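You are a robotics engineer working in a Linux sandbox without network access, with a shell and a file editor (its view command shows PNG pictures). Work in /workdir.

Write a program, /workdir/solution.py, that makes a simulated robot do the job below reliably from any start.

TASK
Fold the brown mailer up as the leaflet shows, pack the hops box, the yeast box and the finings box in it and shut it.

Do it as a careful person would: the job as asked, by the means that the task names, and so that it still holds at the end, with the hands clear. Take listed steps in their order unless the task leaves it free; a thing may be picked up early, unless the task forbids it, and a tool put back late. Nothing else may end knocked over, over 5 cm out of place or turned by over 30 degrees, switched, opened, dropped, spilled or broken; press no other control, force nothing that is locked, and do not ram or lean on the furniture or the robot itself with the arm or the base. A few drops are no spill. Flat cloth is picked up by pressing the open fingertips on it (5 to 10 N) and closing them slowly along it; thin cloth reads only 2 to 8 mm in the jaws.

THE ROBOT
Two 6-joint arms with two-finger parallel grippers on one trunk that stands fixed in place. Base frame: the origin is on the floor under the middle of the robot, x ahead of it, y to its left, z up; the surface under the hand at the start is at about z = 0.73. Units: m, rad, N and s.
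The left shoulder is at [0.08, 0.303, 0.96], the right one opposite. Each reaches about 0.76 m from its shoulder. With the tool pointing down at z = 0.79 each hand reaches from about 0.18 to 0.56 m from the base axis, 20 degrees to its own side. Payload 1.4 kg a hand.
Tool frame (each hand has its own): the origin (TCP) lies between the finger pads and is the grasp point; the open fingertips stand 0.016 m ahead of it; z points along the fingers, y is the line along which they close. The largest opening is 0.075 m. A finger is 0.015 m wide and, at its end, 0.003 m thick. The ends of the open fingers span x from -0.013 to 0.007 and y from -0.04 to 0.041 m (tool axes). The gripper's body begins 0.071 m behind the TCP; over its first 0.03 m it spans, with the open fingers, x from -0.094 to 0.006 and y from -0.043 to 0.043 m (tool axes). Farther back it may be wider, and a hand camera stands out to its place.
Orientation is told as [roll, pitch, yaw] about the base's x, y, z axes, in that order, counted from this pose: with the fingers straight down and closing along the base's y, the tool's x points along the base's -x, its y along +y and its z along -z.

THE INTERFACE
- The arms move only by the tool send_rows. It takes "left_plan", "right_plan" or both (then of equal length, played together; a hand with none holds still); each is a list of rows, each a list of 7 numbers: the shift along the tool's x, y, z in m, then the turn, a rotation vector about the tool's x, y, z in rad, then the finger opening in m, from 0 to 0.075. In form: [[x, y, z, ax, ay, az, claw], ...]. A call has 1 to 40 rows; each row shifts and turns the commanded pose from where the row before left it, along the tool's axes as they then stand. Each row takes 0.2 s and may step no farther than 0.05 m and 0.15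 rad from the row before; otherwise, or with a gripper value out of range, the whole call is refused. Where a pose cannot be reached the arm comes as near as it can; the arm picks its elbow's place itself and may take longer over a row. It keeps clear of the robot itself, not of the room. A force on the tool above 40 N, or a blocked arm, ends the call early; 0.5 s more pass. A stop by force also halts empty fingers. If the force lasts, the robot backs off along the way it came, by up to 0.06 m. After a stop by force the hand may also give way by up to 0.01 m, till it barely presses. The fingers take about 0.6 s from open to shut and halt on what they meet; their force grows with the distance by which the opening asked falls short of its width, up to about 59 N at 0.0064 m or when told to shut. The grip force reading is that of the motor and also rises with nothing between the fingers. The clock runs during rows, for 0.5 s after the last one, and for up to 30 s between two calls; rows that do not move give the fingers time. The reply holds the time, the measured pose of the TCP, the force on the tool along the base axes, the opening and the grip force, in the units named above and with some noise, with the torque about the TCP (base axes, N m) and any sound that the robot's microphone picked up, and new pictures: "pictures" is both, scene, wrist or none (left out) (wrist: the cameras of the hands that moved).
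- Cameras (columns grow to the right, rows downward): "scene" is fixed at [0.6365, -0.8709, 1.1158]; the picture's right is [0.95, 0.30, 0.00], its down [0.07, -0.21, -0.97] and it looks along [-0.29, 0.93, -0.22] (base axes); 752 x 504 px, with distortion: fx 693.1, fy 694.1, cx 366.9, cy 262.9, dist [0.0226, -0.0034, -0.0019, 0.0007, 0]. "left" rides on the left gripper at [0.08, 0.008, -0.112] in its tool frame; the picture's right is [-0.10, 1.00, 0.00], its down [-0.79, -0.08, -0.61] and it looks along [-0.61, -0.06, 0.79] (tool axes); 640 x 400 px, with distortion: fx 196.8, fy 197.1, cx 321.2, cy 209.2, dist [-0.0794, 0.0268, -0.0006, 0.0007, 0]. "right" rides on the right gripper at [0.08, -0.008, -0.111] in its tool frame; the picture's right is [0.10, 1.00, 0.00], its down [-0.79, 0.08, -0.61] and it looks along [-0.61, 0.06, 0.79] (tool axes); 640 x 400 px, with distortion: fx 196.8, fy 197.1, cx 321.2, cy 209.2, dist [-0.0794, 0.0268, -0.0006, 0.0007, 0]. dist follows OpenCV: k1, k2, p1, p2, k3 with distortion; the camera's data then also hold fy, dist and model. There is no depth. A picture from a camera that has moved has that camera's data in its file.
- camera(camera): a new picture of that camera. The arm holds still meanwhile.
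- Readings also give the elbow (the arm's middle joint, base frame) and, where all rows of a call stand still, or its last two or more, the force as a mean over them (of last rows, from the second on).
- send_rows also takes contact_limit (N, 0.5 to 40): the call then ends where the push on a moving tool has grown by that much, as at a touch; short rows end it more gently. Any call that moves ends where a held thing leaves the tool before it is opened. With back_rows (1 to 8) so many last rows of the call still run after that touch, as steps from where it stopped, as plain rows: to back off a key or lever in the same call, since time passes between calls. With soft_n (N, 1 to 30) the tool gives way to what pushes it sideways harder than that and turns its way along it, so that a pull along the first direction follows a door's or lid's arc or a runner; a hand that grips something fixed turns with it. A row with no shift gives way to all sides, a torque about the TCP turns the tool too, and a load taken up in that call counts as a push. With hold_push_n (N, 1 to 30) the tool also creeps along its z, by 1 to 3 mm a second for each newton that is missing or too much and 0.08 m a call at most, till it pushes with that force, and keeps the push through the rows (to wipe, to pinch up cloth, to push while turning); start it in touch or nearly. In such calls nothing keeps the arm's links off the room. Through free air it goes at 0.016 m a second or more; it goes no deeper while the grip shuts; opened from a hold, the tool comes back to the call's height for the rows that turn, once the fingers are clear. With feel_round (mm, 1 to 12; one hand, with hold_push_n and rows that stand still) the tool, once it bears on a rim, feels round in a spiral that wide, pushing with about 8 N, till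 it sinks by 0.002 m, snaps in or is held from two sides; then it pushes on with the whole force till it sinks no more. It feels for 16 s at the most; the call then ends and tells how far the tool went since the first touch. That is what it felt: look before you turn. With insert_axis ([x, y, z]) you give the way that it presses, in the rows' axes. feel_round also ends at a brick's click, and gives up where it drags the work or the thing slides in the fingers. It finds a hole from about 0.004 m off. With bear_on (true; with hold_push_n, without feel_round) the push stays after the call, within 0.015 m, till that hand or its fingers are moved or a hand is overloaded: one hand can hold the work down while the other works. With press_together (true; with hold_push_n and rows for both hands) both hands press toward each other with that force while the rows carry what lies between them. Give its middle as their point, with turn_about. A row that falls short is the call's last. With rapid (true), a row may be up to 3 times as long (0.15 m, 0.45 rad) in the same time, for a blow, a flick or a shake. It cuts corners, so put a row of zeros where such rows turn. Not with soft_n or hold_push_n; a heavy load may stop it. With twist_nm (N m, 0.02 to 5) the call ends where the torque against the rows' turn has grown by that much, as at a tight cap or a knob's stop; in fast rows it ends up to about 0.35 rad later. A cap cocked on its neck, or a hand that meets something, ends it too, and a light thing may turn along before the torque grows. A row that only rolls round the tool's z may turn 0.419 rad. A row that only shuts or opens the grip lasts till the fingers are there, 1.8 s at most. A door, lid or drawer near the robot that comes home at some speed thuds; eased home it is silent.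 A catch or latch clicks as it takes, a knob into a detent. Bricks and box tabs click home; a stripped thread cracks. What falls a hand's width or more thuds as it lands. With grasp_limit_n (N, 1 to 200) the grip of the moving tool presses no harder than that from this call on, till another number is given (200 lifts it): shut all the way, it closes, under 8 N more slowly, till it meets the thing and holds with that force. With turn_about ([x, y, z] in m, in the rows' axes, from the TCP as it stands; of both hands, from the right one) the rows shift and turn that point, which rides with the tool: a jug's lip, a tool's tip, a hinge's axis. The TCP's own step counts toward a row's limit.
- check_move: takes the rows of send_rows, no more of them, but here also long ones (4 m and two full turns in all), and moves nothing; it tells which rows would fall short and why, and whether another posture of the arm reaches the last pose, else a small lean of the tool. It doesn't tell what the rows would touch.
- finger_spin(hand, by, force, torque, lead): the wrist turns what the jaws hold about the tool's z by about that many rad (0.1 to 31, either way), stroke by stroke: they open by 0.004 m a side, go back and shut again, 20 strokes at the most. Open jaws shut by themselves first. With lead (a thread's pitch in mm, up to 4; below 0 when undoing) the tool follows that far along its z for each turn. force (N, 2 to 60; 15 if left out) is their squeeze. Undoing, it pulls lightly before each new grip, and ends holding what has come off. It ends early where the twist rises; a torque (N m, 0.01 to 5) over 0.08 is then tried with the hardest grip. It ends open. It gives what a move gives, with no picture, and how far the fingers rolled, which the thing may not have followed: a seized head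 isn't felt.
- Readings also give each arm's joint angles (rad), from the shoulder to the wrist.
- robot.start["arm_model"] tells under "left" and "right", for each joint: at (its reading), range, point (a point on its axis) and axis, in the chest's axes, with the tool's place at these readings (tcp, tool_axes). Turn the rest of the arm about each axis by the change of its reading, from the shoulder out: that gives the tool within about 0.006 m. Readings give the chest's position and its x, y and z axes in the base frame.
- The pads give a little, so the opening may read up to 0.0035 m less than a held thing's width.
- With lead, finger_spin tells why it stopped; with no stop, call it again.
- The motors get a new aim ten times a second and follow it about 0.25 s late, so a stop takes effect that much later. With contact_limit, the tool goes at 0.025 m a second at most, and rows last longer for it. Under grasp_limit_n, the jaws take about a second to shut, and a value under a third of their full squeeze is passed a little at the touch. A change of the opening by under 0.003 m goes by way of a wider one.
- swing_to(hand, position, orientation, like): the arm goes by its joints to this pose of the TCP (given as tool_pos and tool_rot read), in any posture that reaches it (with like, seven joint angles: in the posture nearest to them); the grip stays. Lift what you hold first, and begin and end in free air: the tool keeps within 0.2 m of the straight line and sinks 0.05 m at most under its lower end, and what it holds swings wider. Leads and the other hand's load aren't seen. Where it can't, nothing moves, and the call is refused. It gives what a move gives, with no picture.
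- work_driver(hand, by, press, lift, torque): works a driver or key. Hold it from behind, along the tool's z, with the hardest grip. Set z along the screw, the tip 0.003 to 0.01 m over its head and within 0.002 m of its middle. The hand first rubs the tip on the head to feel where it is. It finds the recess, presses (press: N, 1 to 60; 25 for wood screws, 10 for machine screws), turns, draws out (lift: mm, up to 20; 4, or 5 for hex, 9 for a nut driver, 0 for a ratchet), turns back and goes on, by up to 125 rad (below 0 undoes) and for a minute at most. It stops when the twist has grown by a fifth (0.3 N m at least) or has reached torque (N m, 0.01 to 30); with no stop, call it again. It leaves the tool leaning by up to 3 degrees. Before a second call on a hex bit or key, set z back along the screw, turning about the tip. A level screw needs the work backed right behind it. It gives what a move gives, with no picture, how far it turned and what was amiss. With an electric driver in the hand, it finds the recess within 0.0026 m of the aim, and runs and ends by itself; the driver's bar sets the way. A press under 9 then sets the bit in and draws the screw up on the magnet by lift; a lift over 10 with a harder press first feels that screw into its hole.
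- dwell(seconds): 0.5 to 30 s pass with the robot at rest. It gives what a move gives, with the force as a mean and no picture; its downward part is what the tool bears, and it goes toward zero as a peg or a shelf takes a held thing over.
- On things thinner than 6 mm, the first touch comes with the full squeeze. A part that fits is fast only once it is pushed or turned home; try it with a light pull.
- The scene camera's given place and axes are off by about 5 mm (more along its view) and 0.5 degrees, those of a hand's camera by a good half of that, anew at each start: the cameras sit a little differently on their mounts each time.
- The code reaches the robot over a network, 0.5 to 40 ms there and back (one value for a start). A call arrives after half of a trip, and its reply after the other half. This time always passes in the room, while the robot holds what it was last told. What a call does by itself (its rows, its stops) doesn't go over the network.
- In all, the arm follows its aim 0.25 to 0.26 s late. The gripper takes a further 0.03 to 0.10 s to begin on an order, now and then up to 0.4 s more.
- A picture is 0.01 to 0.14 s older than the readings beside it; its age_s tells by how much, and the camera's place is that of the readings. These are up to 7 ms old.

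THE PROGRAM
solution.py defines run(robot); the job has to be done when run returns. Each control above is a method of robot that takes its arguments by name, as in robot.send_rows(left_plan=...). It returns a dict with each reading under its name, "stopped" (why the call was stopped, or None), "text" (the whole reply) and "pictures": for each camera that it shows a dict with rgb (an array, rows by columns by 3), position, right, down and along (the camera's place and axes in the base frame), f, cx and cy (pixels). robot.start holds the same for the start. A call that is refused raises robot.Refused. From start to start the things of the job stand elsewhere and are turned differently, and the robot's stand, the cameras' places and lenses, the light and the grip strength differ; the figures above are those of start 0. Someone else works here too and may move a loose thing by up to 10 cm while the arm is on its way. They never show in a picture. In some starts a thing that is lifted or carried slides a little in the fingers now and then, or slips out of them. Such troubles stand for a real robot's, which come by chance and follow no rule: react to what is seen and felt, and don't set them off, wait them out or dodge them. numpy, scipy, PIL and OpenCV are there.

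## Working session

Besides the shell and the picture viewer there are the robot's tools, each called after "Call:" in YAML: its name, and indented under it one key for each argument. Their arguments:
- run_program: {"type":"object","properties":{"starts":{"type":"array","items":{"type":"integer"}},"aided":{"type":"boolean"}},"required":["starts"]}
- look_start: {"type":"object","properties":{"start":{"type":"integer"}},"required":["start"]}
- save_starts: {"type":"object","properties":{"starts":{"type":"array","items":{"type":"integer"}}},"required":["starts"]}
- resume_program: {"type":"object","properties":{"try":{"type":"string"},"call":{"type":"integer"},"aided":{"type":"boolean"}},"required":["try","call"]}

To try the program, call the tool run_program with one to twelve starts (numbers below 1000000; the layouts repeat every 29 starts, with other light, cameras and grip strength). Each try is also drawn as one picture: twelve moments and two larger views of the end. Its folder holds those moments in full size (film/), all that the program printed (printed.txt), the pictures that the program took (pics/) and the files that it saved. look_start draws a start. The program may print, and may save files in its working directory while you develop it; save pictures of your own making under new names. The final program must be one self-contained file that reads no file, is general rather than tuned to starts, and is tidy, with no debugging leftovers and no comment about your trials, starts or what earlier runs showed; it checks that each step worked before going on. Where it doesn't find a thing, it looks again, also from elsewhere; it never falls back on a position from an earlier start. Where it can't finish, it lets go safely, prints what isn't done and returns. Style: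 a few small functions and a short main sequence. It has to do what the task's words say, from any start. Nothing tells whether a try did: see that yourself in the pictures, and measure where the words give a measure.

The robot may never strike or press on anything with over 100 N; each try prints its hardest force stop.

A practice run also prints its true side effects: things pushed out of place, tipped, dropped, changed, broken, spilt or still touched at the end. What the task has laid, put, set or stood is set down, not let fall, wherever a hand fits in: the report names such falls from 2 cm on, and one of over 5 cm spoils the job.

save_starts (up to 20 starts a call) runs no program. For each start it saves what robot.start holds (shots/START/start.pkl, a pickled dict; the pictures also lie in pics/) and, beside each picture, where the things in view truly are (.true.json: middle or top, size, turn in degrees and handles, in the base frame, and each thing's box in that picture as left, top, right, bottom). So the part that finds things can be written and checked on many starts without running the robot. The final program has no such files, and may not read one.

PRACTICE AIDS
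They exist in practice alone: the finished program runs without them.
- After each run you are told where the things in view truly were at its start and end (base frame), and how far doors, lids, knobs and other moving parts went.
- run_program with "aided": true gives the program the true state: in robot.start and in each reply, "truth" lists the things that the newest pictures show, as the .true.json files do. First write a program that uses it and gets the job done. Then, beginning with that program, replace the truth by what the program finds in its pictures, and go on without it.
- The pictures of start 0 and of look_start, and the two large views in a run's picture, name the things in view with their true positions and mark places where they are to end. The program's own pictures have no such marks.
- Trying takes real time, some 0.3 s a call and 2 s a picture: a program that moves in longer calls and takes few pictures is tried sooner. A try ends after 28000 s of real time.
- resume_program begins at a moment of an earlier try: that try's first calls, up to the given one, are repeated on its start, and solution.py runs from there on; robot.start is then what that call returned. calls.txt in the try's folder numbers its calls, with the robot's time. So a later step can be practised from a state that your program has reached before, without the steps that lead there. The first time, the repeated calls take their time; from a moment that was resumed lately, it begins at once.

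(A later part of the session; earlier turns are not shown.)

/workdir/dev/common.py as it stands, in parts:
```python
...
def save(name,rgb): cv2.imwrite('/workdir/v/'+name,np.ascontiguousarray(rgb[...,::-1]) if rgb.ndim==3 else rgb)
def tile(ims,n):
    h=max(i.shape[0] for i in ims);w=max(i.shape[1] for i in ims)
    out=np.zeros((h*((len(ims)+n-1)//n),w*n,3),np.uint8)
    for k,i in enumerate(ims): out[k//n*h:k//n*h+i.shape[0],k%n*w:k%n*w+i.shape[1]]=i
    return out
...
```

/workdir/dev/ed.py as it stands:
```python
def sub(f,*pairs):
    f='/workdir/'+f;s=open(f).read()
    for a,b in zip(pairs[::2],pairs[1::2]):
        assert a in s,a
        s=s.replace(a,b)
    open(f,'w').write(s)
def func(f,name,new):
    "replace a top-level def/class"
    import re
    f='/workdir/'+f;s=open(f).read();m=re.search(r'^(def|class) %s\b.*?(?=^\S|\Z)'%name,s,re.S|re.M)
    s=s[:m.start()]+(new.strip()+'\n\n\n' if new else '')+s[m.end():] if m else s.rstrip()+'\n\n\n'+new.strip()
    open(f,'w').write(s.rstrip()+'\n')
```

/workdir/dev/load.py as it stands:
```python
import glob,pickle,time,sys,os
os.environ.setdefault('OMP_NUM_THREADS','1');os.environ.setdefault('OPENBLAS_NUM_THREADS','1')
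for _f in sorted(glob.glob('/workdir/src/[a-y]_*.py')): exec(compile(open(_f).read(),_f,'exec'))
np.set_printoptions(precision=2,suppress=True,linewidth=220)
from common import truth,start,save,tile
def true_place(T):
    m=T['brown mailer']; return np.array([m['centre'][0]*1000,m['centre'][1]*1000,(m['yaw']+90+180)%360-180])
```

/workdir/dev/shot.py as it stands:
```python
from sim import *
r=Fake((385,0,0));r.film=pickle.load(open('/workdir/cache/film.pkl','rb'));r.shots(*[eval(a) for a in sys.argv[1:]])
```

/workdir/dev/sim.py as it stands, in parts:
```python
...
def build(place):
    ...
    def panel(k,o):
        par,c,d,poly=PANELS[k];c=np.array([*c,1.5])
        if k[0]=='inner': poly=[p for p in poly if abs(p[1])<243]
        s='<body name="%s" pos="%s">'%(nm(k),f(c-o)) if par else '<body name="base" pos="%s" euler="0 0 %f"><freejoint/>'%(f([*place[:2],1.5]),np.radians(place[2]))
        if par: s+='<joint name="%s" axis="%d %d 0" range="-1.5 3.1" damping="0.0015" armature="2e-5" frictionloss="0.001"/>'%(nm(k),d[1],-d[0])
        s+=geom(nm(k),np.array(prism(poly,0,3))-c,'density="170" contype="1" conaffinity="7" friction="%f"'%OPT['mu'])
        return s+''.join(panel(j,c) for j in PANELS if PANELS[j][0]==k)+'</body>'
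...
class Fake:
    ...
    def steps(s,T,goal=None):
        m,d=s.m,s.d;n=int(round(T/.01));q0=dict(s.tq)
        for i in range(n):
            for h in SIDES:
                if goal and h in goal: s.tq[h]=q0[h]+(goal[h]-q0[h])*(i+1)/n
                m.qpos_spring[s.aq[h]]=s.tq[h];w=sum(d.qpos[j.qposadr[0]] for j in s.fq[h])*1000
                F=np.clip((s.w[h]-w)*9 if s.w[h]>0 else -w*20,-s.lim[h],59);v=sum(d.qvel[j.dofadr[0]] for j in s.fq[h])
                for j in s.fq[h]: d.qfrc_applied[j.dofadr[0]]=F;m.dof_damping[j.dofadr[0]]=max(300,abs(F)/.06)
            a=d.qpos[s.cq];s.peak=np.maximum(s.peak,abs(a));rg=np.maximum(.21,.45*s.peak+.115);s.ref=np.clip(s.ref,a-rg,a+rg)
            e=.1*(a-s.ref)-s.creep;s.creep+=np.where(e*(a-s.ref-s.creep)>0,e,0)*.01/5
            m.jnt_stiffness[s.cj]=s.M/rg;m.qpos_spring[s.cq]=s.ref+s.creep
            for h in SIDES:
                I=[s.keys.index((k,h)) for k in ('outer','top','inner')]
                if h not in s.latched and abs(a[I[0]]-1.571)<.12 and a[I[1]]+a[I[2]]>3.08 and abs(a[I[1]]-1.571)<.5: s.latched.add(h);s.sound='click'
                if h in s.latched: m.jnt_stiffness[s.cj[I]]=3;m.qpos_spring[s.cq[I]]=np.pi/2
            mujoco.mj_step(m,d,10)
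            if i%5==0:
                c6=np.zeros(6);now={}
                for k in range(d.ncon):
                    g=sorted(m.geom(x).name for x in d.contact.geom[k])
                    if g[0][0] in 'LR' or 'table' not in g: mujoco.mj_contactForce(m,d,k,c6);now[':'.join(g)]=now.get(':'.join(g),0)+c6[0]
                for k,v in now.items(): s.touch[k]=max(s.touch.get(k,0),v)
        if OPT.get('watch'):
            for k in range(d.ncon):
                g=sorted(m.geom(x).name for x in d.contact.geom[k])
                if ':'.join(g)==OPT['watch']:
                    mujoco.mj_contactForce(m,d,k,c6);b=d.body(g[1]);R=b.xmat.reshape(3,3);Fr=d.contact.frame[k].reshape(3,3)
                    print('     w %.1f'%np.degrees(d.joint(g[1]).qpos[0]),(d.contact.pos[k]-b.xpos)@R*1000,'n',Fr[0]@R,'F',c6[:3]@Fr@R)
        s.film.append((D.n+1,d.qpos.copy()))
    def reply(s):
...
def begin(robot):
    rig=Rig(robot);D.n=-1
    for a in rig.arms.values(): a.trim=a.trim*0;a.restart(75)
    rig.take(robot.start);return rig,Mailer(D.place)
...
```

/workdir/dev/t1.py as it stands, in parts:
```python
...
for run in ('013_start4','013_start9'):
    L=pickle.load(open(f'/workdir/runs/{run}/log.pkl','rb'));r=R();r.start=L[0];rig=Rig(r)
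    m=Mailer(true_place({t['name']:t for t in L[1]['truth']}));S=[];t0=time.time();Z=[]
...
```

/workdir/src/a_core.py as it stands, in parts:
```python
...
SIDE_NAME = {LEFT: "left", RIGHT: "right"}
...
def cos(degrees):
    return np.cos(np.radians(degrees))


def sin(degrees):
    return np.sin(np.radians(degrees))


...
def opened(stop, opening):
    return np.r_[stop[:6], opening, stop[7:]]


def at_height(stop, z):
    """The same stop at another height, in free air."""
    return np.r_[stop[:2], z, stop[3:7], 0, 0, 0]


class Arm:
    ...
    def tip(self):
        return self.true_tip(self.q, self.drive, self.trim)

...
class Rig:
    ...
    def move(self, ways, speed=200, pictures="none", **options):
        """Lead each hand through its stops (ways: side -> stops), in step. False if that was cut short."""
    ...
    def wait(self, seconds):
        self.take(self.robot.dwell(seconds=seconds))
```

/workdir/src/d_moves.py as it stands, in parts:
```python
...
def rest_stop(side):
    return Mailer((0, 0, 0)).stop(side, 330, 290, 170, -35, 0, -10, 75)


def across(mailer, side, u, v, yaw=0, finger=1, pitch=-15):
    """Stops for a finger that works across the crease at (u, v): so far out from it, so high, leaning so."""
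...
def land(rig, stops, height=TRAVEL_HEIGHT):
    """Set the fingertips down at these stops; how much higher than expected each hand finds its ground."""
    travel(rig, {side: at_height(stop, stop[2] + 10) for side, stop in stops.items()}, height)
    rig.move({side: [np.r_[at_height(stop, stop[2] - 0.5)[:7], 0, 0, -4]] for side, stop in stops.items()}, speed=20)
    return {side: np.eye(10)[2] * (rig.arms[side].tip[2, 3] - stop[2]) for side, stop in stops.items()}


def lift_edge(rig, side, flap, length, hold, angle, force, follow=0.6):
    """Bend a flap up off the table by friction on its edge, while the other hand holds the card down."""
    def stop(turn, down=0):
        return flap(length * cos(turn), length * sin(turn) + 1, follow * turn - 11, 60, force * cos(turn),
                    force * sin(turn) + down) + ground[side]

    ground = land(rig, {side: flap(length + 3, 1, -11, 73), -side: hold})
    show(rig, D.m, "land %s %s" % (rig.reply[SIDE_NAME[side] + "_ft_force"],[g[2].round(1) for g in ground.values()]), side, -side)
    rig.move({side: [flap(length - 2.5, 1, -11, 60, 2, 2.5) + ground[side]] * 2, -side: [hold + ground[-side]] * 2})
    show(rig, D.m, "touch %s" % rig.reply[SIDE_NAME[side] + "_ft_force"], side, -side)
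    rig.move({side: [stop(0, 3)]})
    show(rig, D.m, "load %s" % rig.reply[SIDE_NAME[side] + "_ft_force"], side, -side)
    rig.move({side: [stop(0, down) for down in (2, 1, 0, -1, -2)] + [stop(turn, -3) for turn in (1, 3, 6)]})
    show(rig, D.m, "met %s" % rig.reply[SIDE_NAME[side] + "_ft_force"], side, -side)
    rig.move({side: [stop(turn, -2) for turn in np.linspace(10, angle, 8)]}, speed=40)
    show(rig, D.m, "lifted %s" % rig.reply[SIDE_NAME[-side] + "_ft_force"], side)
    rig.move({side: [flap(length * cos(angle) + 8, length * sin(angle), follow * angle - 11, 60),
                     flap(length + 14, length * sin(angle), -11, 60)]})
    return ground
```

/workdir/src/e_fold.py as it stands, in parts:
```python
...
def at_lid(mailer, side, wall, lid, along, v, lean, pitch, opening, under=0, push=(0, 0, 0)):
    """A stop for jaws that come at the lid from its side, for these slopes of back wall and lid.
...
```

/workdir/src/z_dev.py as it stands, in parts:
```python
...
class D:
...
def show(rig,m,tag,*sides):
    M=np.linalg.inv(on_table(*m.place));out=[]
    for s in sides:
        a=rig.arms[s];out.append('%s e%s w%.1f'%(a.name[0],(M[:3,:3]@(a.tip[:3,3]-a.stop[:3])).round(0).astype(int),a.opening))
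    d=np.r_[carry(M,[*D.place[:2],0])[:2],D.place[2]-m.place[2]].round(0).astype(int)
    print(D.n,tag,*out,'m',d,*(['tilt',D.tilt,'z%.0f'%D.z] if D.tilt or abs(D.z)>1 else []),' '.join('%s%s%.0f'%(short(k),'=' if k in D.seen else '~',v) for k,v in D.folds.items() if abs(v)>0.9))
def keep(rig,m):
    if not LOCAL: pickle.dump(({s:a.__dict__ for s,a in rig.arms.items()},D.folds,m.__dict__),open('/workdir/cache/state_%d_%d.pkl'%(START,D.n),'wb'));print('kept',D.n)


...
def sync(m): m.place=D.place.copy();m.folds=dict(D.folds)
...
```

View /workdir/start0/pics/000_scene.png

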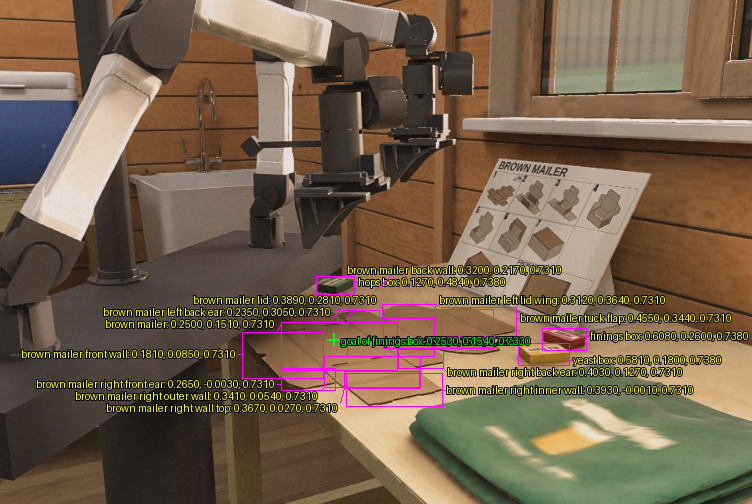

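```bash
cd /workdir/dev
python - <<'E'
from ed import *
sub('dev/sim.py',"rg=np.maximum(.21,.45*s.peak+.115);s.ref=np.clip(s.ref,a-rg,a+rg)","rg=np.maximum(.24,.5*s.peak+.12);s.ref=np.clip(s.ref,a-rg,a+np.where(s.ref>.05,.44,1)*rg)",
"e=.1*(a-s.ref)-s.creep;s.creep+=np.where(e*(a-s.ref-s.creep)>0,e,0)*.01/5","s.ref+=np.maximum(0,a-s.ref-.83*rg)*.01/4;m.dof_frictionloss[m.jnt_dofadr[s.cj]]=.11*s.M",
'frictionloss="0.001"/>','frictionloss="0.001" solimpfriction="0.999 0.9999 0.001"/>',"M=0.7","M=0.63",'range="-1.5 3.1"','range="-1.5 3.15"')
func('src/d_moves.py','lift_edge','''
def lift_edge(rig, side, flap, length, hold, angle=44, force=10):
    """Bend a flap up off the table by friction on its edge, while the other hand holds the card down."""
    def stop(turn, down):
        return flap(length * cos(turn), length * sin(turn) + 1, 0.6 * turn - 11, 60, force * cos(turn),
                    force * sin(turn) + down) + ground[side]

    ground = land(rig, {side: flap(length + 3, 1, -11, 70), -side: hold})
    rig.move({side: [flap(length - 3, 1, -11, 60, 3, 6) + ground[side], stop(0, 7)], -side: [hold + ground[-side]] * 2})
    show(rig, D.m, "touch", side, -side)
    rig.move({side: [stop(0, down) for down in (5, 3, 1, -1)]
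              + [stop(turn, -1) for turn in (2, 5, *np.linspace(9, angle, 7))]}, speed=30)
    show(rig, D.m, "lifted", side)
    rig.move({side: [flap(length, length * sin(angle), -11, 70), flap(length + 15, length * sin(angle), -11, 70)]})
    return ground
''')
E
cat > x9.py <<'E'
def trial(robot):
    rig,m=begin(robot);D.m=m;s=1
    hold=m.stop(-s,45,25,4,-90,-12,-20,0,push=(0,0,-17))
    for k in range(3):
        lift_edge(rig,s,across(m,s,-61.4,24,-90,-1,-20),69,hold,44,10+k);rig.move({-s:[at_height(hold,30)]},pictures='both');show(rig,m,'free');sync(m)
        a0=m.folds['front']
        if a0>5: break
    else: return
    flap=across(m,s,-61.4,80,-90,-1,-35);depth=min(14,69*sin(a0)-4)
    hold=m.stop(-s,28,80,4,-90,10,-33,0,push=(0,0,-17));g=land(rig,{-s:hold},20);rig.move({-s:[hold+g[-s]]})
    rig.move({s:[flap(85,20,-18),flap(85,69*sin(a0)-depth,-18)]})
    for A in np.split(np.linspace(a0,100,12),2):
        rig.move({s:[flap(69*cos(a)+2,69*sin(a)-depth,-18,0,P*cos(a)+2*sin(a),P*sin(a)-2*cos(a)) for a in A for P in [np.interp(a,(30,90),(4,0))]]},speed=60);show(rig,m,'a%d'%A[-1],s)
    for a in (110,125,135,145,155,165,175,180):
        rig.move({s:[flap(55*cos(a)+4*sin(a),1.5+55*sin(a)-3*cos(a),-15,0,2.5*sin(a),-2.5*cos(a))]},speed=60);show(rig,m,'a%d %s'%(a,rig.reply['left_ft_force']),s)
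        if rig.arms[s].tip[2,3]-rig.arms[s].stop[2]>7: break
    rig.wait(10)
    rig.move({s:[flap(-20,60,-10),flap(0,110,-10)]},pictures='both');show(rig,m,'free')
    keep(rig,m)
E
python sim.py x9 391 -47 -2 | cut -c1-220; cd ..; ./mk x9
```

```text
   #2 Ltip-:table 12, Rtip+:base 6
   #3 Ltip-:table 16, Rtip+:base 20, Ltip-:front 7
3 touch l e[1 2 0] w60.3 r e[0 0 0] w-0.1 m [0 0 0] 
   #4 Ltip-:table 12, !arms -9
4 lifted l e[ 0  4 -3] w60.4 m [ 2  1 -1] FR=39
   #5 !arms -6
6 free m [ 2  1 -1] FR=13
   #7 !arms 6
   #8 Rtip-:base 24, !arms 2
   #9 !arms -8
   #10 !beamL -0, !arms 8
   #11 Ltip+:front 5, !beamL 4
11 a52 l e[-2  4 -2] w-0.1 m [ 4  1 -2] FR=45
12 a100 l e[0 0 0] w-0.0 m [ 6  2 -3] FR=95
   #13 Ltip+:front 3
13 a110 [0. 0. 0.] l e[1 0 1] w-0.0 m [ 6  3 -4] FR=101
   #14 Ltip+:front 4
14 a125 [0. 0. 0.] l e[0 0 0] w-0.0 m [ 7  3 -4] FR=114
   #15 Ltip+:front 3
15 a135 [0. 0. 0.] l e[2 0 1] w-0.0 m [ 8  3 -4] FR=126
   #16 Ltip+:front 12, r_frontear:r_outer 15, base:l_frontear 50, base:r_frontear 50, l_frontear:l_outer 16
16 a145 [0. 0. 0.] l e[ 3 -1  3] w-0.0 m [10  3 -5] FR=133 lfe=-3 rfe=-3
   #17 base:l_frontear 155, base:r_frontear 155, Ltip+:front 31, l_frontear:l_outer 22, r_frontear:r_outer 21
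17 a155 [0. 0. 0.] l e[ 5 -3  9] w-0.0 m [17  2 -7] FR=134 lfe=-6 rfe=-6
   #18 base:l_frontear 81, base:r_frontear 81, Ltip+:front 18, l_frontear:l_outer 7, r_frontear:r_outer 7
   #19 base:l_frontear 14, base:r_frontear 14, Ltip+:front 6, r_frontear:r_outer 1
19 free m [21  1 -8] FR=72 rbe=1 rw=1
sim 40 s in 11 s
```

Call:
run_program:
  starts: [6]
  aided: true

```text
start 6: the program ran to its end; ended at 43 s after 20 calls; force stops 2, the hardest at 55 N; side effects: none; picture: runs/031_start6/film.png
truly, at the start (base frame, m): brown mailer middle [0.391, -0.047, 0.731], turned -92.0 degrees; hops box middle [0.602, 0.195, 0.738], turned -26.0 degrees; brown mailer inside top [0.395, -0.047, 0.733], turned -92.0 degrees; yeast box middle [0.543, -0.317, 0.738], turned -75.0 degrees; finings box middle [0.689, -0.358, 0.738], turned -34.0 degrees; brown mailer right inner wall middle [0.383, -0.255, 0.731], turned to 0.0 degrees (shut 90.0, open 0.0); brown mailer right wall top middle [0.385, -0.218, 0.731], turned to 0.0 degrees (shut 90.0, open 0.0); brown mailer right front ear middle [0.292, -0.166, 0.731], turned to -0.0 degrees (shut 90.0, open 0.0); brown mailer right outer wall middle [0.386, -0.18, 0.731], turned to 0.0 degrees (shut 90.0, open 0.0); brown mailer left front ear middle [0.301, 0.079, 0.731], turned to -0.0 degrees (shut 90.0, open 0.0); brown mailer right back ear middle [0.481, -0.173, 0.731], turned to 0.0 degrees (shut 90.0, open 0.0); brown mailer front wall middle [0.295, -0.043, 0.731], turned to 0.0 degrees (shut 90.0, open 0.0); brown mailer left outer wall middle [0.396, 0.086, 0.731], turned to 0.0 degrees (shut 90.0, open 0.0); brown mailer left wall top middle [0.398, 0.124, 0.731], turned to 0.0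 degrees (shut 90.0, open 0.0); brown mailer left inner wall middle [0.399, 0.161, 0.731], turned to 0.0 degrees (shut 90.0, open 0.0); brown mailer back wall middle [0.487, -0.051, 0.731], turned to -0.0 degrees (shut 90.0, open 0.0)
truly, at the end (base frame, m): brown mailer middle [0.399, -0.046, 0.731], turned -95.0 degrees; hops box middle [0.602, 0.195, 0.738], turned -26.0 degrees; brown mailer inside top [0.403, -0.047, 0.733], turned -95.0 degrees; yeast box middle [0.543, -0.317, 0.738], turned -75.0 degrees; finings box middle [0.689, -0.358, 0.738], turned -34.0 degrees; brown mailer front wall middle [0.303, -0.038, 0.732], turned to 0.3 degrees (shut 90.0, open 0.0); brown mailer back wall middle [0.494, -0.054, 0.732], turned to 0.0 degrees (shut 90.0, open 0.0); brown mailer left front ear middle [0.314, 0.084, 0.732], turned to -0.0 degrees (shut 90.0, open 0.0); brown mailer right back ear middle [0.483, -0.176, 0.732], turned to 0.1 degrees (shut 90.0, open 0.0); brown mailer right outer wall middle [0.388, -0.179, 0.732], turned to 0.1 degrees (shut 90.0, open 0.0); brown mailer right wall top middle [0.385, -0.217, 0.732], turned to -0.0 degrees (shut 90.0, open 0.0); brown mailer lid middle [0.588, -0.062, 0.732], turned to -0.0 degrees (shut 90.0, open 0.0); brown mailer right front ear middle [0.294, -0.161, 0.732], turned to 0.0 degrees (shut 90.0, open 0.0); brown mailer left back ear middle [0.503, 0.068, 0.732], turned to 0.0 degrees (shut 90.0, open 0.0); brown mailer left outer wall middle [0.409, 0.086, 0.732], turned to 0.1 degrees (shut 90.0, open 0.0); brown mailer right lid wing middle [0.58, -0.174, 0.732], turned to 0.0 degrees (shut 90.0, open 0.0)
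truly, parts that move: brown mailer right inner wall turns from 90 (shut) to 0 (open) degrees: 0 at the start, 0 to 0 on the way, 0 at the end; brown mailer right wall top turns from 90 (shut) to 0 (open) degrees: 0 at the start, 0 to 0 on the way, -0 at the end; brown mailer right front ear turns from 90 (shut) to 0 (open) degrees: -0 at the start, -0 to -0 on the way, 0 at the end; brown mailer right outer wall turns from 90 (shut) to 0 (open) degrees: 0 at the start, 0 to 0.1 on the way, 0.1 at the end; brown mailer left front ear turns from 90 (shut) to 0 (open) degrees: -0 at the start, -0 to -0 on the way, -0 at the end; brown mailer right back ear turns from 90 (shut) to 0 (open) degrees: 0 at the start, 0 to 0.1 on the way, 0.1 at the end; brown mailer front wall turns from 90 (shut) to 0 (open) degrees: 0 at the start, 0 to 1 on the way, 0.3 at the end; brown mailer left outer wall turns from 90 (shut) to 0 (open) degrees: 0 at the start, 0 to 0.2 on the way, 0.1 at the end
5 touch l e[-2  5  0] w60.3 r e[-2 -3 -2] w0.0 m [0 0 1] 
6 lifted l e[22 -5 -7] w59.9 m [1 0 0] FR=1
8 free m [1 0 0] FR=1
   #10 stopped in row 4 (left hand): the force on the tool passed its limit at 44 N (the readings are from after the stop); the commanded pose is now the measured one
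11 touch l e[-6 12 -4] w59.9 r e[-2 -2 -3] w0.0 m [0 0 0] FR=1
12 lifted l e[ 23  -2 -12] w59.6 m [ 3  1 -1] 
14 free m [ 3  1 -1] 
   #16 stopped in row 4 (left hand): the force on the tool passed its limit at 55 N (the readings are from after the stop); the commanded pose is now the measured one
17 touch l e[-8 12 -4] w61.1 r e[-3 -4 -4] w0.0 m [0 0 0] 
18 lifted l e[ 26  -3 -12] w60.7 m [ 4  0 -1] 
20 free m [ 4  0 -1]
```

```bash
cd /workdir/dev
python - <<'E'
from ed import *
func('src/e_fold.py','start_lid','')
func('src/e_fold.py','stand_back_wall','''
def raise_lid(rig, mailer, side):
    """Lift a wing's edge, slide a finger under it and the lid, raise the lid and take it in the jaws."""
    def under_lid(turn):
        lean, pitch = np.interp(turn, (30, 110), (-62, -90)), np.interp(turn, (10, 100), (-15, 30))
        v, under = np.interp(turn, (5, 25), (100, 72)), np.interp(turn, (5, 25, 110), (-4, 10, 0))
        return at_lid(mailer, side, turn, turn, 76, v, lean, pitch, 50, under)

    hold = mailer.stop(-side, 200, 115, 4, -20, -8, -32, push=(0, 0, -17))
    lift_edge(rig, side, across(mailer, side, 200, 87, pitch=-32), 61, hold, 40)
    rig.move({-side: [at_height(hold, 40)]}, pictures="both")
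    show(rig, mailer, "wing")
    hold = mailer.stop(-side, 35, 163, 3, 0, -25, -15, push=(0, 0, -15))
    ground = land(rig, {side: at_lid(mailer, side, 0, 0, 76, 157, -62, -15, 50, -3.5), -side: hold}, 50)
    rig.move({side: [at_lid(mailer, side, 0, 0, 76, v, -62, -15, 50, -4.5) + ground[side] for v in (157, 100)],
              -side: [hold + ground[-side]] * 2}, speed=50)
    show(rig, mailer, "under", side)
    for part in np.split(np.r_[5, np.linspace(15, 122, 11)], 3):
        rig.move({side: [under_lid(turn) for turn in part]}, pictures="scene")
        show(rig, mailer, "raised", side)
    rig.move({side: [opened(holding_lid(mailer, side, 119, 125), 20)] + [holding_lid(mailer, side, 119, 125)] * 4})
    show(rig, mailer, "pinched", side)
    rig.move({-side: [at_height(hold, 20), rest_stop(-side)]})


def holding_lid(mailer, side, wall, lid):
    return opened(at_lid(mailer, side, wall, lid, 76, 72, -90, 30, 3), 0)


def stand_back_wall(rig, mailer, side):
    """By the lid, fold the back wall flat on the base, from where it springs back upright."""
    for wall in np.linspace(130, 180, 6):
        if not rig.move({side: [holding_lid(mailer, side, wall, 125)]}, speed=60, pictures="scene"):
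            break
        show(rig, mailer, "wall %d %s" % (wall, rig.reply[SIDE_NAME[side] + "_ft_force"]), side)
    rig.wait(8)
    rig.move({side: [holding_lid(mailer, side, wall, min(125, wall - 18)) for wall in np.linspace(175, 100, 8)]})
''')
E
cat > x10.py <<'E'
def trial(robot):
    rig,m=begin(robot);D.m=m;s=1
    raise_lid(rig,m,s);keep(rig,m)
    if rig.arms[s].opening<0.5: return
    stand_back_wall(rig,m,s)
    rig.move({s: [opened(holding_lid(m,s,100, 82), 75)] * 3 + [at_lid(m, s, 100, 82, 130, 190, -90, 30, 75, 36)]},pictures='both');show(rig,m,'free')
E
python sim.py x10 391 -47 -2 | cut -c1-220; python shot.py "[9,10,11,12,13,14,17,21]" "((200,25),)" 1 4; cd ..; ./mk x10
```

```text
   #2 Ltip+:table 10, Rtip+:r_wing 10
   #3 Rtip+:r_wing 18, Ltip+:l_wing 9
3 touch l e[-4  0  0] w60.4 r e[-3  0  0] w-0.1 m [0 0 0] 
4 lifted l e[-1  1 -2] w60.5 m [2 1 0] lw=38
   #5 Ltip+:l_wing 6
6 wing m [-1  2 -1] lw=10
   #8 Ltip+:table 5, Rtip+:r_outer 18
   #9 Ltip+:table 5, Lmid+:l_wing 1
9 under l e[ 0  1 -1] w50.0 m [-1  2 -1] tilt 1 z2 lw=22
   #10 Lmid+:l_wing 1, Ltip+:table 0, Lcam:l_inner 1, Ltip+:l_wing 1
10 raised l e[ 2  1 -1] w50.1 m [ 0  0 -1] tilt 11 z27 BA=13 LI=9 lo=-4 lw=24 rfe=3 rbe=2 ro=5 rt=6
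   #11 Ltip+:l_wing 2, Lmid+:l_wing 1, Lcam:l_inner 1, r_backear:r_outer 3, Rbody:r_wing 0
11 raised l e[5 2 0] w50.1 m [-3 -1  0] tilt 10 z25 FR=1 BA=65 LI=8 lo=-1 lt=-1 lw=21 rfe=3 rbe=-2 ro=5 rt=5 rw=-4
   #12 Ltip+:l_wing 3, Rbody:r_wing 1, r_backear:r_outer 3, Ltip+:lid 1, Lmid+:tuck 0
12 raised l e[2 0 1] w50.0 m [-7  0  1] BA=114 LI=9 lw=13
   #13 Lmid+:tuck 5, Ltop-:l_wing 9, Ltip+:lid 27, Lmid+:lid 17, Ltip-:lid 16, Lmid-:lid 18, Lmid-:tuck 5, Ltip+:l_wing 9, Lmid+:l_wing 14, Ltop+:l_wing 9, Ltip-:l_wing 8, Lmid-:l_wing 15
13 pinched l e[ 0  0 -1] w3.0 m [-5  1  0] tilt 0 z1 BA=117 LI=8
   #14 Lmid-:tuck 5, Ltip+:l_wing 4, Lmid+:l_wing 6, Ltop+:l_wing 5, Lmid-:l_wing 10
15 wall 130 [0. 0. 0.] l e[3 0 3] w3.0 m [-9  0  1] BA=119 LI=7
   #16 Ltip-:lid 23, Lmid+:tuck 5, Ltip+:l_wing 10, Lmid+:l_wing 14
16 wall 140 [0. 0. 0.] l e[ 6 -1  8] w3.0 m [-8 -2  0] BA=124 LI=3
   #17 Lmid+:tuck 5, l_backear:l_outer 2, base:l_backear 5, base:r_backear 5, r_backear:r_outer 3
17 wall 150 [0. 0. 0.] l e[ 9 -3 13] w3.0 m [-6 -4  0] tilt 1 z1 BA=129 lbe=-1 ro=-1
   #18 base:l_backear 15, base:r_backear 15
18 wall 160 [0. 0. 0.] l e[13 -6 21] w3.0 m [-3 -8  0] tilt 1 z3 FR=1 BA=131 lfe=1 lbe=-2 lo=1 rbe=-2 ro=-1 rt=1
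   #19 base:l_backear 27, base:r_backear 27, Lmid+:tuck 4, Ltop-:l_wing 16
19 wall 170 [0. 0. 0.] l e[17 -9 29] w3.0 m [  0 -12  -1] tilt 2 z4 FR=1 BA=132 LI=2 lfe=2 lbe=-3 lo=2 rbe=-3 ro=-1 rt=1 ri=1
   #20 base:l_backear 40, base:r_backear 40, Lmid-:lid 30, Lmid+:tuck 3, Lmid-:l_wing 24
20 wall 180 [0. 0. 0.] l e[ 20 -12  39] w3.0 m [  5 -17  -1] tilt 2 z5 FR=1 BA=133 LI=4 lfe=2 lbe=-4 lo=2 rbe=-4 ro=-1 rt=1 ri=1
   #21 Ltip+:lid 30, Lmid+:lid 23, Lmid-:lid 38, Lmid+:tuck 9
   #22 Lmid-:lid 32, Lmid-:tuck 19, Lmid+:l_wing 14, Lmid-:l_wing 11, Ltop-:l_wing 8, Ltip-:l_wing 6
   #23 Lmid+:tuck 1, Ltop-:l_wing 0
23 free m [-19   4  -1] BA=72 lbe=-1 lw=9 rfe=1 rbe=-1
sim 51 s in 17 s
```

View /workdir/v/a.png

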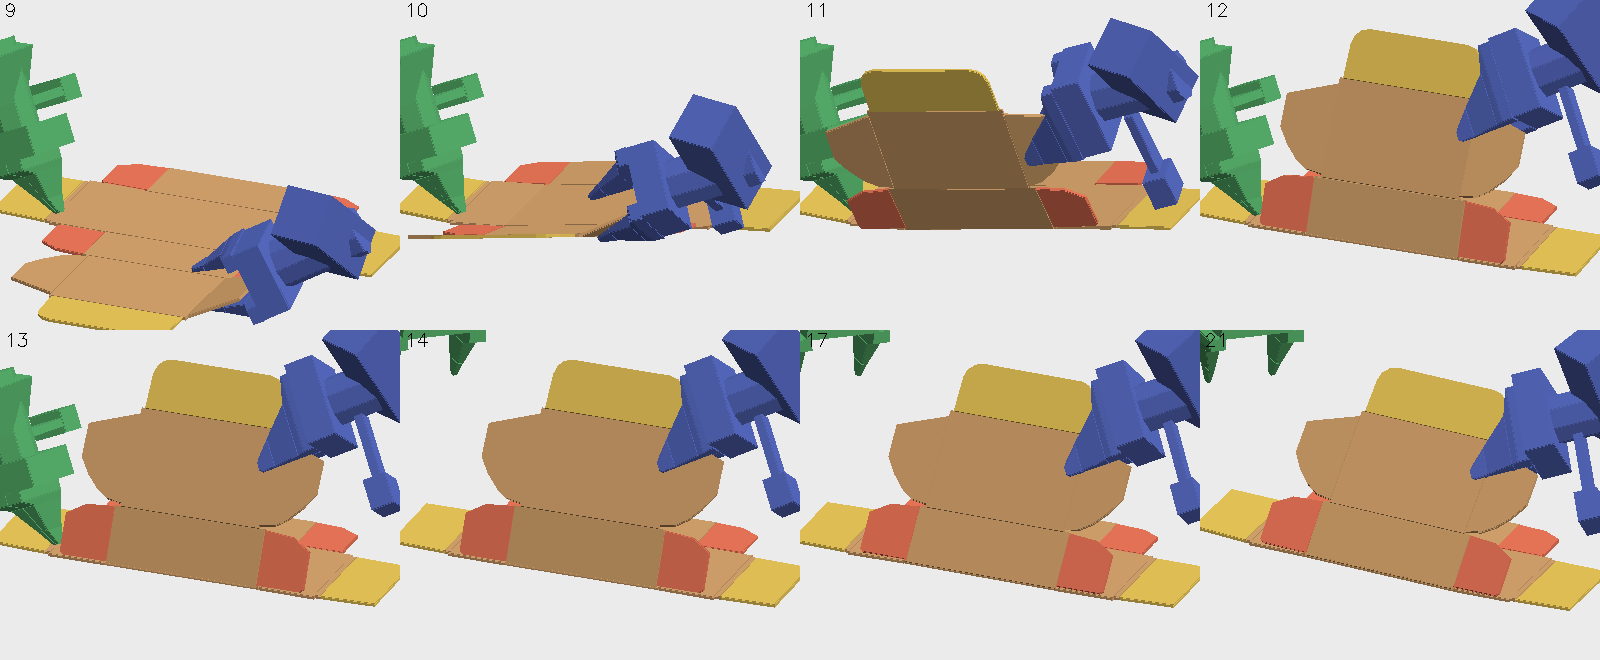

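Call:
run_program:
  starts: [6]
  aided: true

```text
start 6: the program ran to its end; ended at 36 s after 16 calls; force stops 0; side effects: none; picture: runs/032_start6/film.png
truly, at the start (base frame, m): brown mailer middle [0.391, -0.047, 0.731], turned -92.0 degrees; hops box middle [0.602, 0.195, 0.738], turned -26.0 degrees; brown mailer inside top [0.395, -0.047, 0.733], turned -92.0 degrees; yeast box middle [0.543, -0.317, 0.738], turned -75.0 degrees; finings box middle [0.689, -0.358, 0.738], turned -34.0 degrees; brown mailer right inner wall middle [0.383, -0.255, 0.731], turned to 0.0 degrees (shut 90.0, open 0.0); brown mailer right wall top middle [0.385, -0.218, 0.731], turned to 0.0 degrees (shut 90.0, open 0.0); brown mailer right front ear middle [0.292, -0.166, 0.731], turned to -0.0 degrees (shut 90.0, open 0.0); brown mailer right outer wall middle [0.386, -0.18, 0.731], turned to 0.0 degrees (shut 90.0, open 0.0); brown mailer left front ear middle [0.301, 0.079, 0.731], turned to -0.0 degrees (shut 90.0, open 0.0); brown mailer right back ear middle [0.481, -0.173, 0.731], turned to 0.0 degrees (shut 90.0, open 0.0); brown mailer front wall middle [0.295, -0.043, 0.731], turned to 0.0 degrees (shut 90.0, open 0.0); brown mailer left outer wall middle [0.396, 0.086, 0.731], turned to 0.0 degrees (shut 90.0, open 0.0); brown mailer left wall top middle [0.398, 0.124, 0.731], turned to 0.0 degrees (shut 90.0, open 0.0); brown mailer left inner wall middle [0.399, 0.161, 0.731], turned to 0.0 degrees (shut 90.0, open 0.0); brown mailer back wall middle [0.487, -0.051, 0.731], turned to -0.0 degrees (shut 90.0, open 0.0)
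truly, at the end (base frame, m): brown mailer middle [0.38, -0.044, 0.732], turned -89.0 degrees; hops box middle [0.602, 0.194, 0.738], turned -26.0 degrees; brown mailer inside top [0.384, -0.044, 0.733], turned -89.0 degrees; yeast box middle [0.543, -0.317, 0.738], turned -75.0 degrees; finings box middle [0.689, -0.358, 0.738], turned -34.0 degrees; brown mailer left outer wall middle [0.378, 0.089, 0.732], turned to 0.2 degrees (shut 90.0, open 0.0); brown mailer left wall top middle [0.378, 0.127, 0.732], turned to -0.1 degrees (shut 90.0, open 0.0); brown mailer left front ear middle [0.284, 0.077, 0.732], turned to 0.4 degrees (shut 90.0, open 0.0); brown mailer left back ear middle [0.473, 0.08, 0.732], turned to 0.1 degrees (shut 90.0, open 0.0); brown mailer front wall middle [0.284, -0.045, 0.732], turned to -0.0 degrees (shut 90.0, open 0.0); brown mailer left inner wall middle [0.377, 0.164, 0.732], turned to -0.2 degrees (shut 90.0, open 0.0); brown mailer back wall middle [0.476, -0.043, 0.732], turned to 0.4 degrees (shut 90.0, open 0.0); brown mailer right inner wall middle [0.383, -0.252, 0.734], turned to 0.7 degrees (shut 90.0, open 0.0); brown mailer right wall top middle [0.383, -0.215, 0.732], turned to 3.0 degrees (shut 90.0, open 0.0); brown mailer right outer wall middle [0.382, -0.177, 0.732], turned to -0.0 degrees (shut 90.0, open 0.0); brown mailer right front ear middle [0.287, -0.168, 0.733], turned to 1.0 degrees (shut 90.0, open 0.0)
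truly, parts that move: brown mailer right inner wall turns from 90 (shut) to 0 (open) degrees: 0 at the start, 0 to 0.7 on the way, 0.7 at the end; brown mailer right wall top turns from 90 (shut) to 0 (open) degrees: 0 at the start, 0 to 5.5 on the way, 3 at the end; brown mailer right front ear turns from 90 (shut) to 0 (open) degrees: -0 at the start, -0 to 6.7 on the way, 1 at the end; brown mailer right outer wall turns from 90 (shut) to 0 (open) degrees: 0 at the start, -0.1 to 8.5 on the way, -0 at the end; brown mailer left front ear turns from 90 (shut) to 0 (open) degrees: -0 at the start, -0 to 0.4 on the way, 0.4 at the end; brown mailer right back ear turns from 90 (shut) to 0 (open) degrees: 0 at the start, 0 to 5.7 on the way, 1 at the end; brown mailer front wall turns from 90 (shut) to 0 (open) degrees: 0 at the start, -0.1 to 0 on the way, -0 at the end; brown mailer left outer wall turns from 90 (shut) to 0 (open) degrees: 0 at the start, 0 to 0.2 on the way, 0.2 at the end
5 touch l e[-6 -3  0] w60.3 r e[-7 -1 -4] w0.0 m [0 0 1] 
6 lifted l e[-3 -1 -4] w60.7 m [0 0 1] lw=34
8 wing m [-1  0  1] lw=11
11 under l e[-1  1  0] w50.3 m [0 1 0] tilt 1 z3 lw=18 rfe=1 rbe=1 ro=1
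12 raised l e[ 3  3 -6] w50.7 m [ 0 -2  0] tilt 13 z29 BA=10 LI=6 lw=22 rfe=7 rbe=6 ro=8 rt=6
13 raised l e[ 0 -1  0] w50.3 m [-11   4   4] LI~6 lw=12 rfe=1 rbe=1 rt=3
14 raised l e[-7  2 -7] w50.3 m [-11   4   4] LI~6 lw~12 rfe=1 rbe=1 rt=3
15 pinched l e[ 0  0 -1] w0.0 m [-11   4   4] LI~6 lw~12 rfe=1 rbe=1 rt=3
kept 16
```

```bash
cd /workdir/dev && cat common.py | head -40; cat > pics.py <<'E'
"""python pics.py RUN "[calls]" cam cols [crop x0,y0,x1,y1] [scale]"""
import sys,glob,pickle,cv2,numpy as np
from common import save,tile
r=sorted(glob.glob('/workdir/runs/%s*'%sys.argv[1]))[-1];L=pickle.load(open(r+'/log.pkl','rb'));calls=eval(sys.argv[2]);ims=[]
for e in L:
    for p in e['pictures']:
        if (calls is None or e['n'] in calls) and p['name'] in sys.argv[3]:
            im=p['rgb'].copy()
            if len(sys.argv)>5 and p['name']=='scene': x0,y0,x1,y1=eval(sys.argv[5]);im=im[y0:y1,x0:x1]
            sc=float(sys.argv[6]) if len(sys.argv)>6 else 1
            im=cv2.resize(im,None,fx=sc,fy=sc,interpolation=cv2.INTER_AREA if sc<1 else cv2.INTER_CUBIC)
            if ims: im=cv2.resize(im,ims[0].shape[1::-1])
            cv2.putText(im,'%d %s'%(e['n'],p['name'][0]),(4,16),0,.6,(255,255,0),2);ims.append(im)
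save('a.png',tile(ims,int(sys.argv[4])))
E
python pics.py 032 None scene 4 "150,130,560,470"
```

```text
import json,pickle,numpy as np,cv2
def truth(s):
    T={}
    for c in ('scene','left','right'):
        for t in json.load(open(f'/workdir/shots/{s}/pics/000_{c}.true.json'))['things']:
            T.setdefault(t['name'],t)
    return T
def start(s): return pickle.load(open(f'/workdir/shots/{s}/start.pkl','rb'))
def save(name,rgb): cv2.imwrite('/workdir/v/'+name,np.ascontiguousarray(rgb[...,::-1]) if rgb.ndim==3 else rgb)
def tile(ims,n):
    h=max(i.shape[0] for i in ims);w=max(i.shape[1] for i in ims)
    out=np.zeros((h*((len(ims)+n-1)//n),w*n,3),np.uint8)
    for k,i in enumerate(ims): out[k//n*h:k//n*h+i.shape[0],k%n*w:k%n*w+i.shape[1]]=i
    return out
from scipy.spatial.transform import Rotation as Rot
np.set_printoptions(precision=4,suppress=True,linewidth=200)
def camR(p): return np.array([p['right'],p['down'],p['along']]).T
def K(p): return np.array([[p['f'],0,p['cx']],[0,p['fy'],p['cy']],[0,0,1.]])
def proj(p,X,R=None,t=None):
    R=camR(p) if R is None else R; t=np.array(p['position']) if t is None else t
    c=(X-t)@R; z=np.maximum(c[...,2],1e-4); x=c[...,0]/z; y=c[...,1]/z; r=x*x+y*y; k1,k2,p1,p2,k3=p['dist']
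    g=1+k1*r+k2*r*r
    return np.stack([p['f']*(x*g+2*p1*x*y+p2*(r+2*x*x))+p['cx'],p['fy']*(y*g+p1*(r+2*y*y)+2*p2*x*y)+p['cy']],-1)
def frame(T):
    m=T['brown mailer']; return np.array([*m['centre'][:2],0.73]),Rot.from_euler('z',m['yaw']+90,degrees=True).as_matrix()
def ortho(p,o,M,sc=2,U=(-150,330),V=(-260,260),z=3,R=None,t=None):
    u=np.arange(U[1],U[0],-1/sc);v=np.arange(V[1],V[0],-1/sc); uu,vv=np.meshgrid(u,v,indexing='ij')
    X=o+np.stack([uu,vv,np.full_like(uu,z)],-1)@M.T/1000
    q=proj(p,X,R,t).astype(np.float32)
    return cv2.remap(p['rgb'],q[...,0],q[...,1],cv2.INTER_CUBIC)
```

View /workdir/v/a.png

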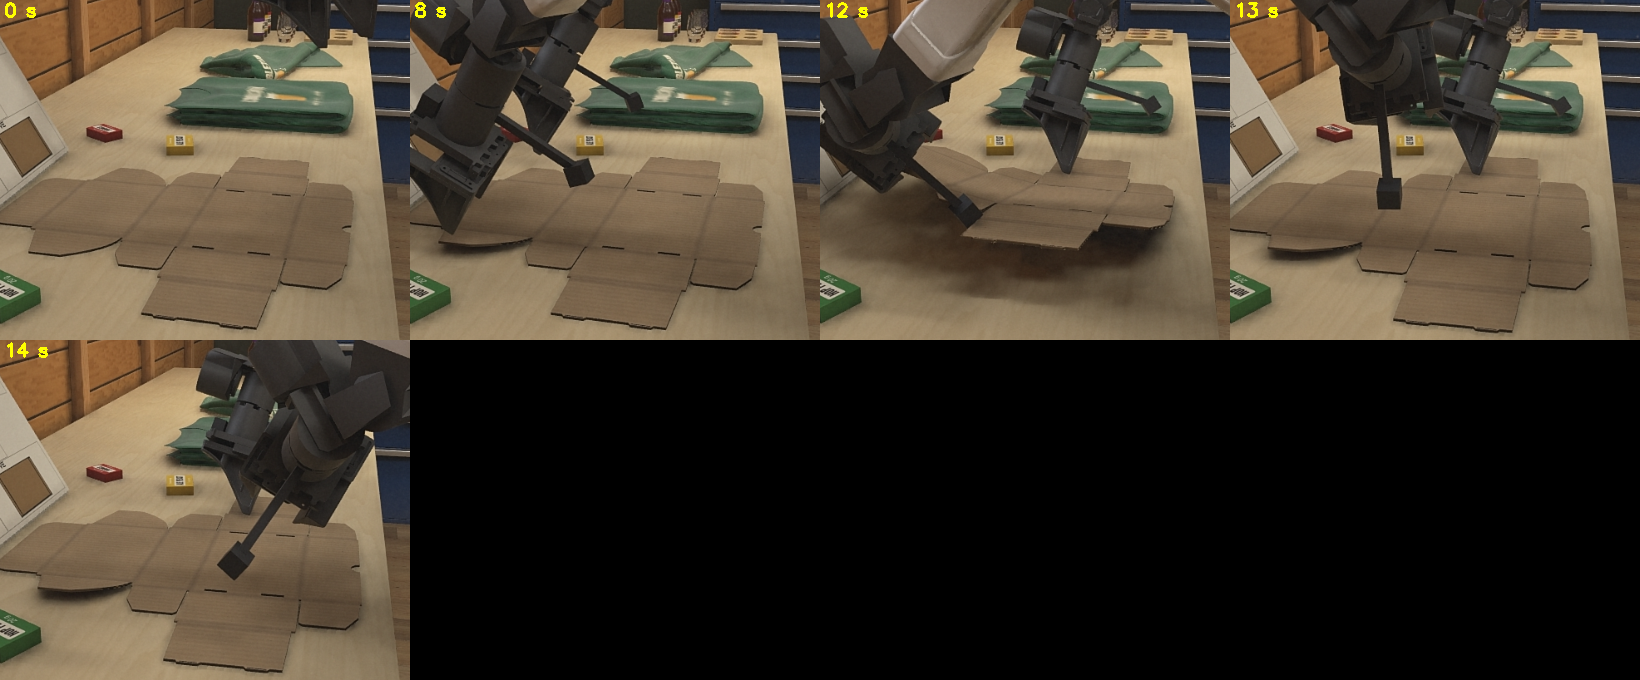

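```bash
cd /workdir/dev && python - <<'E'
from ed import *
sub('src/e_fold.py',"np.interp(turn, (30, 110), (-62, -90)), np.interp(turn, (10, 100), (-15, 30))","np.interp(turn, (15, 75), (-62, -90)), np.interp(turn, (10, 85), (-15, 30))",
"np.interp(turn, (5, 25, 110), (-4, 10, 0))","np.interp(turn, (5, 25, 75), (-4, 10, 0))",
"    hold = mailer.stop(-side, 35, 163, 3, 0, -25, -15, push=(0, 0, -15))\n    ground","    hold = mailer.stop(-side, 25, 60, 4, -90, -12, -28, push=(0, 0, -15))\n    ground",
"np.linspace(15, 122, 11)","np.linspace(15, 88, 11)",
"[opened(holding_lid(mailer, side, 119, 125), 20)] + [holding_lid(mailer, side, 119, 125)] * 4","[opened(holding_lid(mailer, side, 84, 92), 20)] + [holding_lid(mailer, side, 84, 92)] * 4",
"    rig.move({-side: [at_height(hold, 20), rest_stop(-side)]})\n\n\ndef holding","\n\ndef holding",
"    for wall in np.linspace(130, 180, 6):","""    hold = mailer.stop(-side, 20, 190, 3, 0, -20, -15, push=(0, 0, -15))
    ground = land(rig, {-side: hold}, 25)
    rig.move({-side: [hold + ground[-side]]})
    rig.move({side: [holding_lid(mailer, side, wall, wall + 5) for wall in (95, 110, 120)]})
    for wall in np.linspace(130, 180, 6):""")
E
python sim.py x10 391 -47 -2 | cut -c1-220 | grep -v '^   #.*Ltop'; cd ..; ./mk x10
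```

```text
   #2 Ltip+:table 10, Rtip+:r_wing 10
   #3 Rtip+:r_wing 18, Ltip+:l_wing 9
3 touch l e[-4  0  0] w60.4 r e[-3  0  0] w-0.1 m [0 0 0] 
4 lifted l e[-1  1 -2] w60.5 m [2 1 0] lw=38
   #5 Ltip+:l_wing 6
6 wing m [-1  2 -1] lw=10
   #8 Ltip+:table 5, Rtip+:base 9
   #9 Ltip+:table 5, Rtip+:base 15, Lmid+:l_wing 1
9 under l e[ 0  1 -1] w50.0 m [-1  2 -1] lw=24
10 raised l e[ 1  2 -3] w50.1 m [ 0  2 -1] BA=24 LI=7 lw=22
11 raised l e[ 2  3 -5] w50.2 m [-4  0  1] tilt 1 z2 BA=51 LI=7 lo=-1 lw=14 rfe=1
12 raised l e[29 15 -8] w50.8 m [-39 -26  18] tilt 9 z19 BA=45 LI=15 lo=-2 lw=18 rfe=5 rbe=1 ro=6 rt=3 ri=1
13 pinched l e[  8  19 -15] w16.6 m [-41 -28  20] tilt 8 z16 FR=1 BA=32 LI=36 lfe=-2 lo=-3 li=-1 lw=-3 rfe=7 rbe=3 ro=7 rt=1 ri=1
   #15 Ltip+:lid 50, Lmid+:l_wing 16, Ltip-:l_wing 28, Rtip+:r_inner 16
   #18 Ltip+:lid 34, Ltip-:l_wing 22
18 wall 130 [0. 0. 0.] l e[12  0 10] w3.0 m [-29 -18   4] tilt 1 z2 BA=86 LI=42 lfe=1 lo=1 lw=-3 ro=-4 rt=1 ri=2 rw=-1
19 wall 140 [0. 0. 0.] l e[18  0 17] w3.0 m [-29 -18   4] tilt 1 z2 BA=86 LI=45 lfe=1 lw=-2 ro=-3 ri=2 rw=-1
   #20 Ltip+:l_wing 19
20 wall 150 [0. 0. 0.] l e[24 -1 24] w3.0 m [-29 -18   4] tilt 1 z2 BA=85 LI=49 lfe=1 lw=-2 ro=-3 ri=1 rw=-1
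   #21 Ltip+:lid 23, Ltip+:l_wing 24
21 wall 160 [0. 0. 0.] l e[30 -1 33] w2.9 m [-29 -18   4] tilt 1 z1 BA=82 LI=55 lfe=1 ro=-2 ri=1 rw=-1
22 wall 170 [0. 0. 0.] l e[36 -2 41] w2.9 m [-29 -19   4] BA=77 LI=62 lfe=1 rw=-1
23 wall 180 [0. 0. 0.] l e[41 -3 48] w2.9 m [-29 -19   4] BA=72 LI=70 lfe=1 rw=-1
   #25 Ltip+:lid 59, Ltip-:lid 31, Ltip-:l_wing 28
   #26 Ltip+:lid 0
26 free m [-37 -22   7] BA=29 LI=32 TU=-1 lw=-7 rbe=1 rw=-1
sim 56 s in 18 s
```

```bash
cd /workdir/dev && python - <<'E'
from ed import *
sub('src/e_fold.py',"25, 60, 4, -90, -12, -28, push=(0, 0, -15)","-8, 60, 4.5, -90, 0, -28, 66, push=(0, 0, -17)",
"20, 190, 3, 0, -20, -15, push=(0, 0, -15)","10, 205, 5, -80, 0, -35, 66, push=(0, 0, -17)")
E
python sim.py x10 391 -47 -2 | cut -c1-220 | grep -v '^   #.*Ltop'; cd ..; ./mk x10
```

```text
   #2 Ltip+:table 10, Rtip+:r_wing 10
   #3 Rtip+:r_wing 18, Ltip+:l_wing 9
3 touch l e[-4  0  0] w60.4 r e[-3  0  0] w-0.1 m [0 0 0] 
4 lifted l e[-1  1 -2] w60.5 m [2 1 0] lw=38
   #5 Ltip+:l_wing 6
6 wing m [-1  2 -1] lw=10
   #8 Ltip+:table 5, Rtip+:base 10
   #9 Ltip+:table 5, Rtip+:base 21, Ltip+:l_wing 0, Lmid+:l_wing 1
9 under l e[ 0  1 -1] w50.0 m [ 0  2 -1] lw=24
10 raised l e[ 1  2 -3] w50.1 m [ 0  2 -1] BA=24 LI=7 lw=22
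11 raised l e[ 1  3 -4] w50.1 m [ 1  2 -1] BA=55 LI=6 lw=12
   #12 Rtip-:base 18, Lbody:l_wing 3, Ltip+:l_wing 2, Ltip+:lid 3, Rj5:r_wing 7, Lmid+:lid 5, Lmid+:tuck 12, Rj5:lid 6, r_backear:r_outer 20
12 raised l e[23 10 -3] w50.6 m [-8  6  3] tilt 2 z4 BA=69 LI=14 TU=1 lfe=-1 lo=-3 lw=12 rfe=2 ro=2 rt=1 ri=1
13 pinched l e[13 13 -6] w3.0 m [-12   6   5] tilt 2 z4 BA=58 LI=33 lfe=-2 lo=-1 li=-1 rfe=2 rbe=1 ro=2 ri=1
   #15 Ltip+:lid 23, Ltip-:lid 23, Lmid-:tuck 5, Lmid+:l_wing 10, Ltip-:l_wing 7, Lmid-:l_wing 10, Rtip+:r_inner 2, Rtip-:r_inner 7
   #17 Lmid+:tuck 5, Ltip+:l_wing 8, Lmid+:l_wing 10
   #18 Ltip+:lid 21, Lmid+:tuck 4, Ltip+:l_wing 13, Lmid+:l_wing 15, Ltip-:l_wing 5
18 wall 130 [0. 0. 0.] l e[12  1 11] w3.0 m [-17  -4   1] tilt 0 z1 BA=99 LI=30 ro=-2 rw=1
19 wall 140 [0. 0. 0.] l e[17  0 17] w3.0 m [-16  -4   0] BA=100 LI=31 rw=1
   #20 Ltip+:lid 26, Ltip-:lid 30, Lmid-:lid 22, Lmid-:tuck 3, Lmid-:l_wing 7
20 wall 150 [0. 0. 0.] l e[22 -1 25] w3.0 m [-16  -4   0] BA=100 LI=35 rw=1
21 wall 160 [0. 0. 0.] l e[29 -1 33] w3.0 m [-16  -4   0] BA=96 LI=42 rw=1
22 wall 170 [0. 0. 0.] l e[36 -1 42] w3.1 m [-17  -4   1] BA=91 LI=50 lw=1 rw=1
23 wall 180 [0. 0. 0.] l e[41 -1 50] w3.2 m [-17  -4   1] BA=85 LI=59 lw=2
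26 free m [-17  -5   1] BA=40 LI=22 lw=10 rbe=1
sim 53 s in 16 s
```

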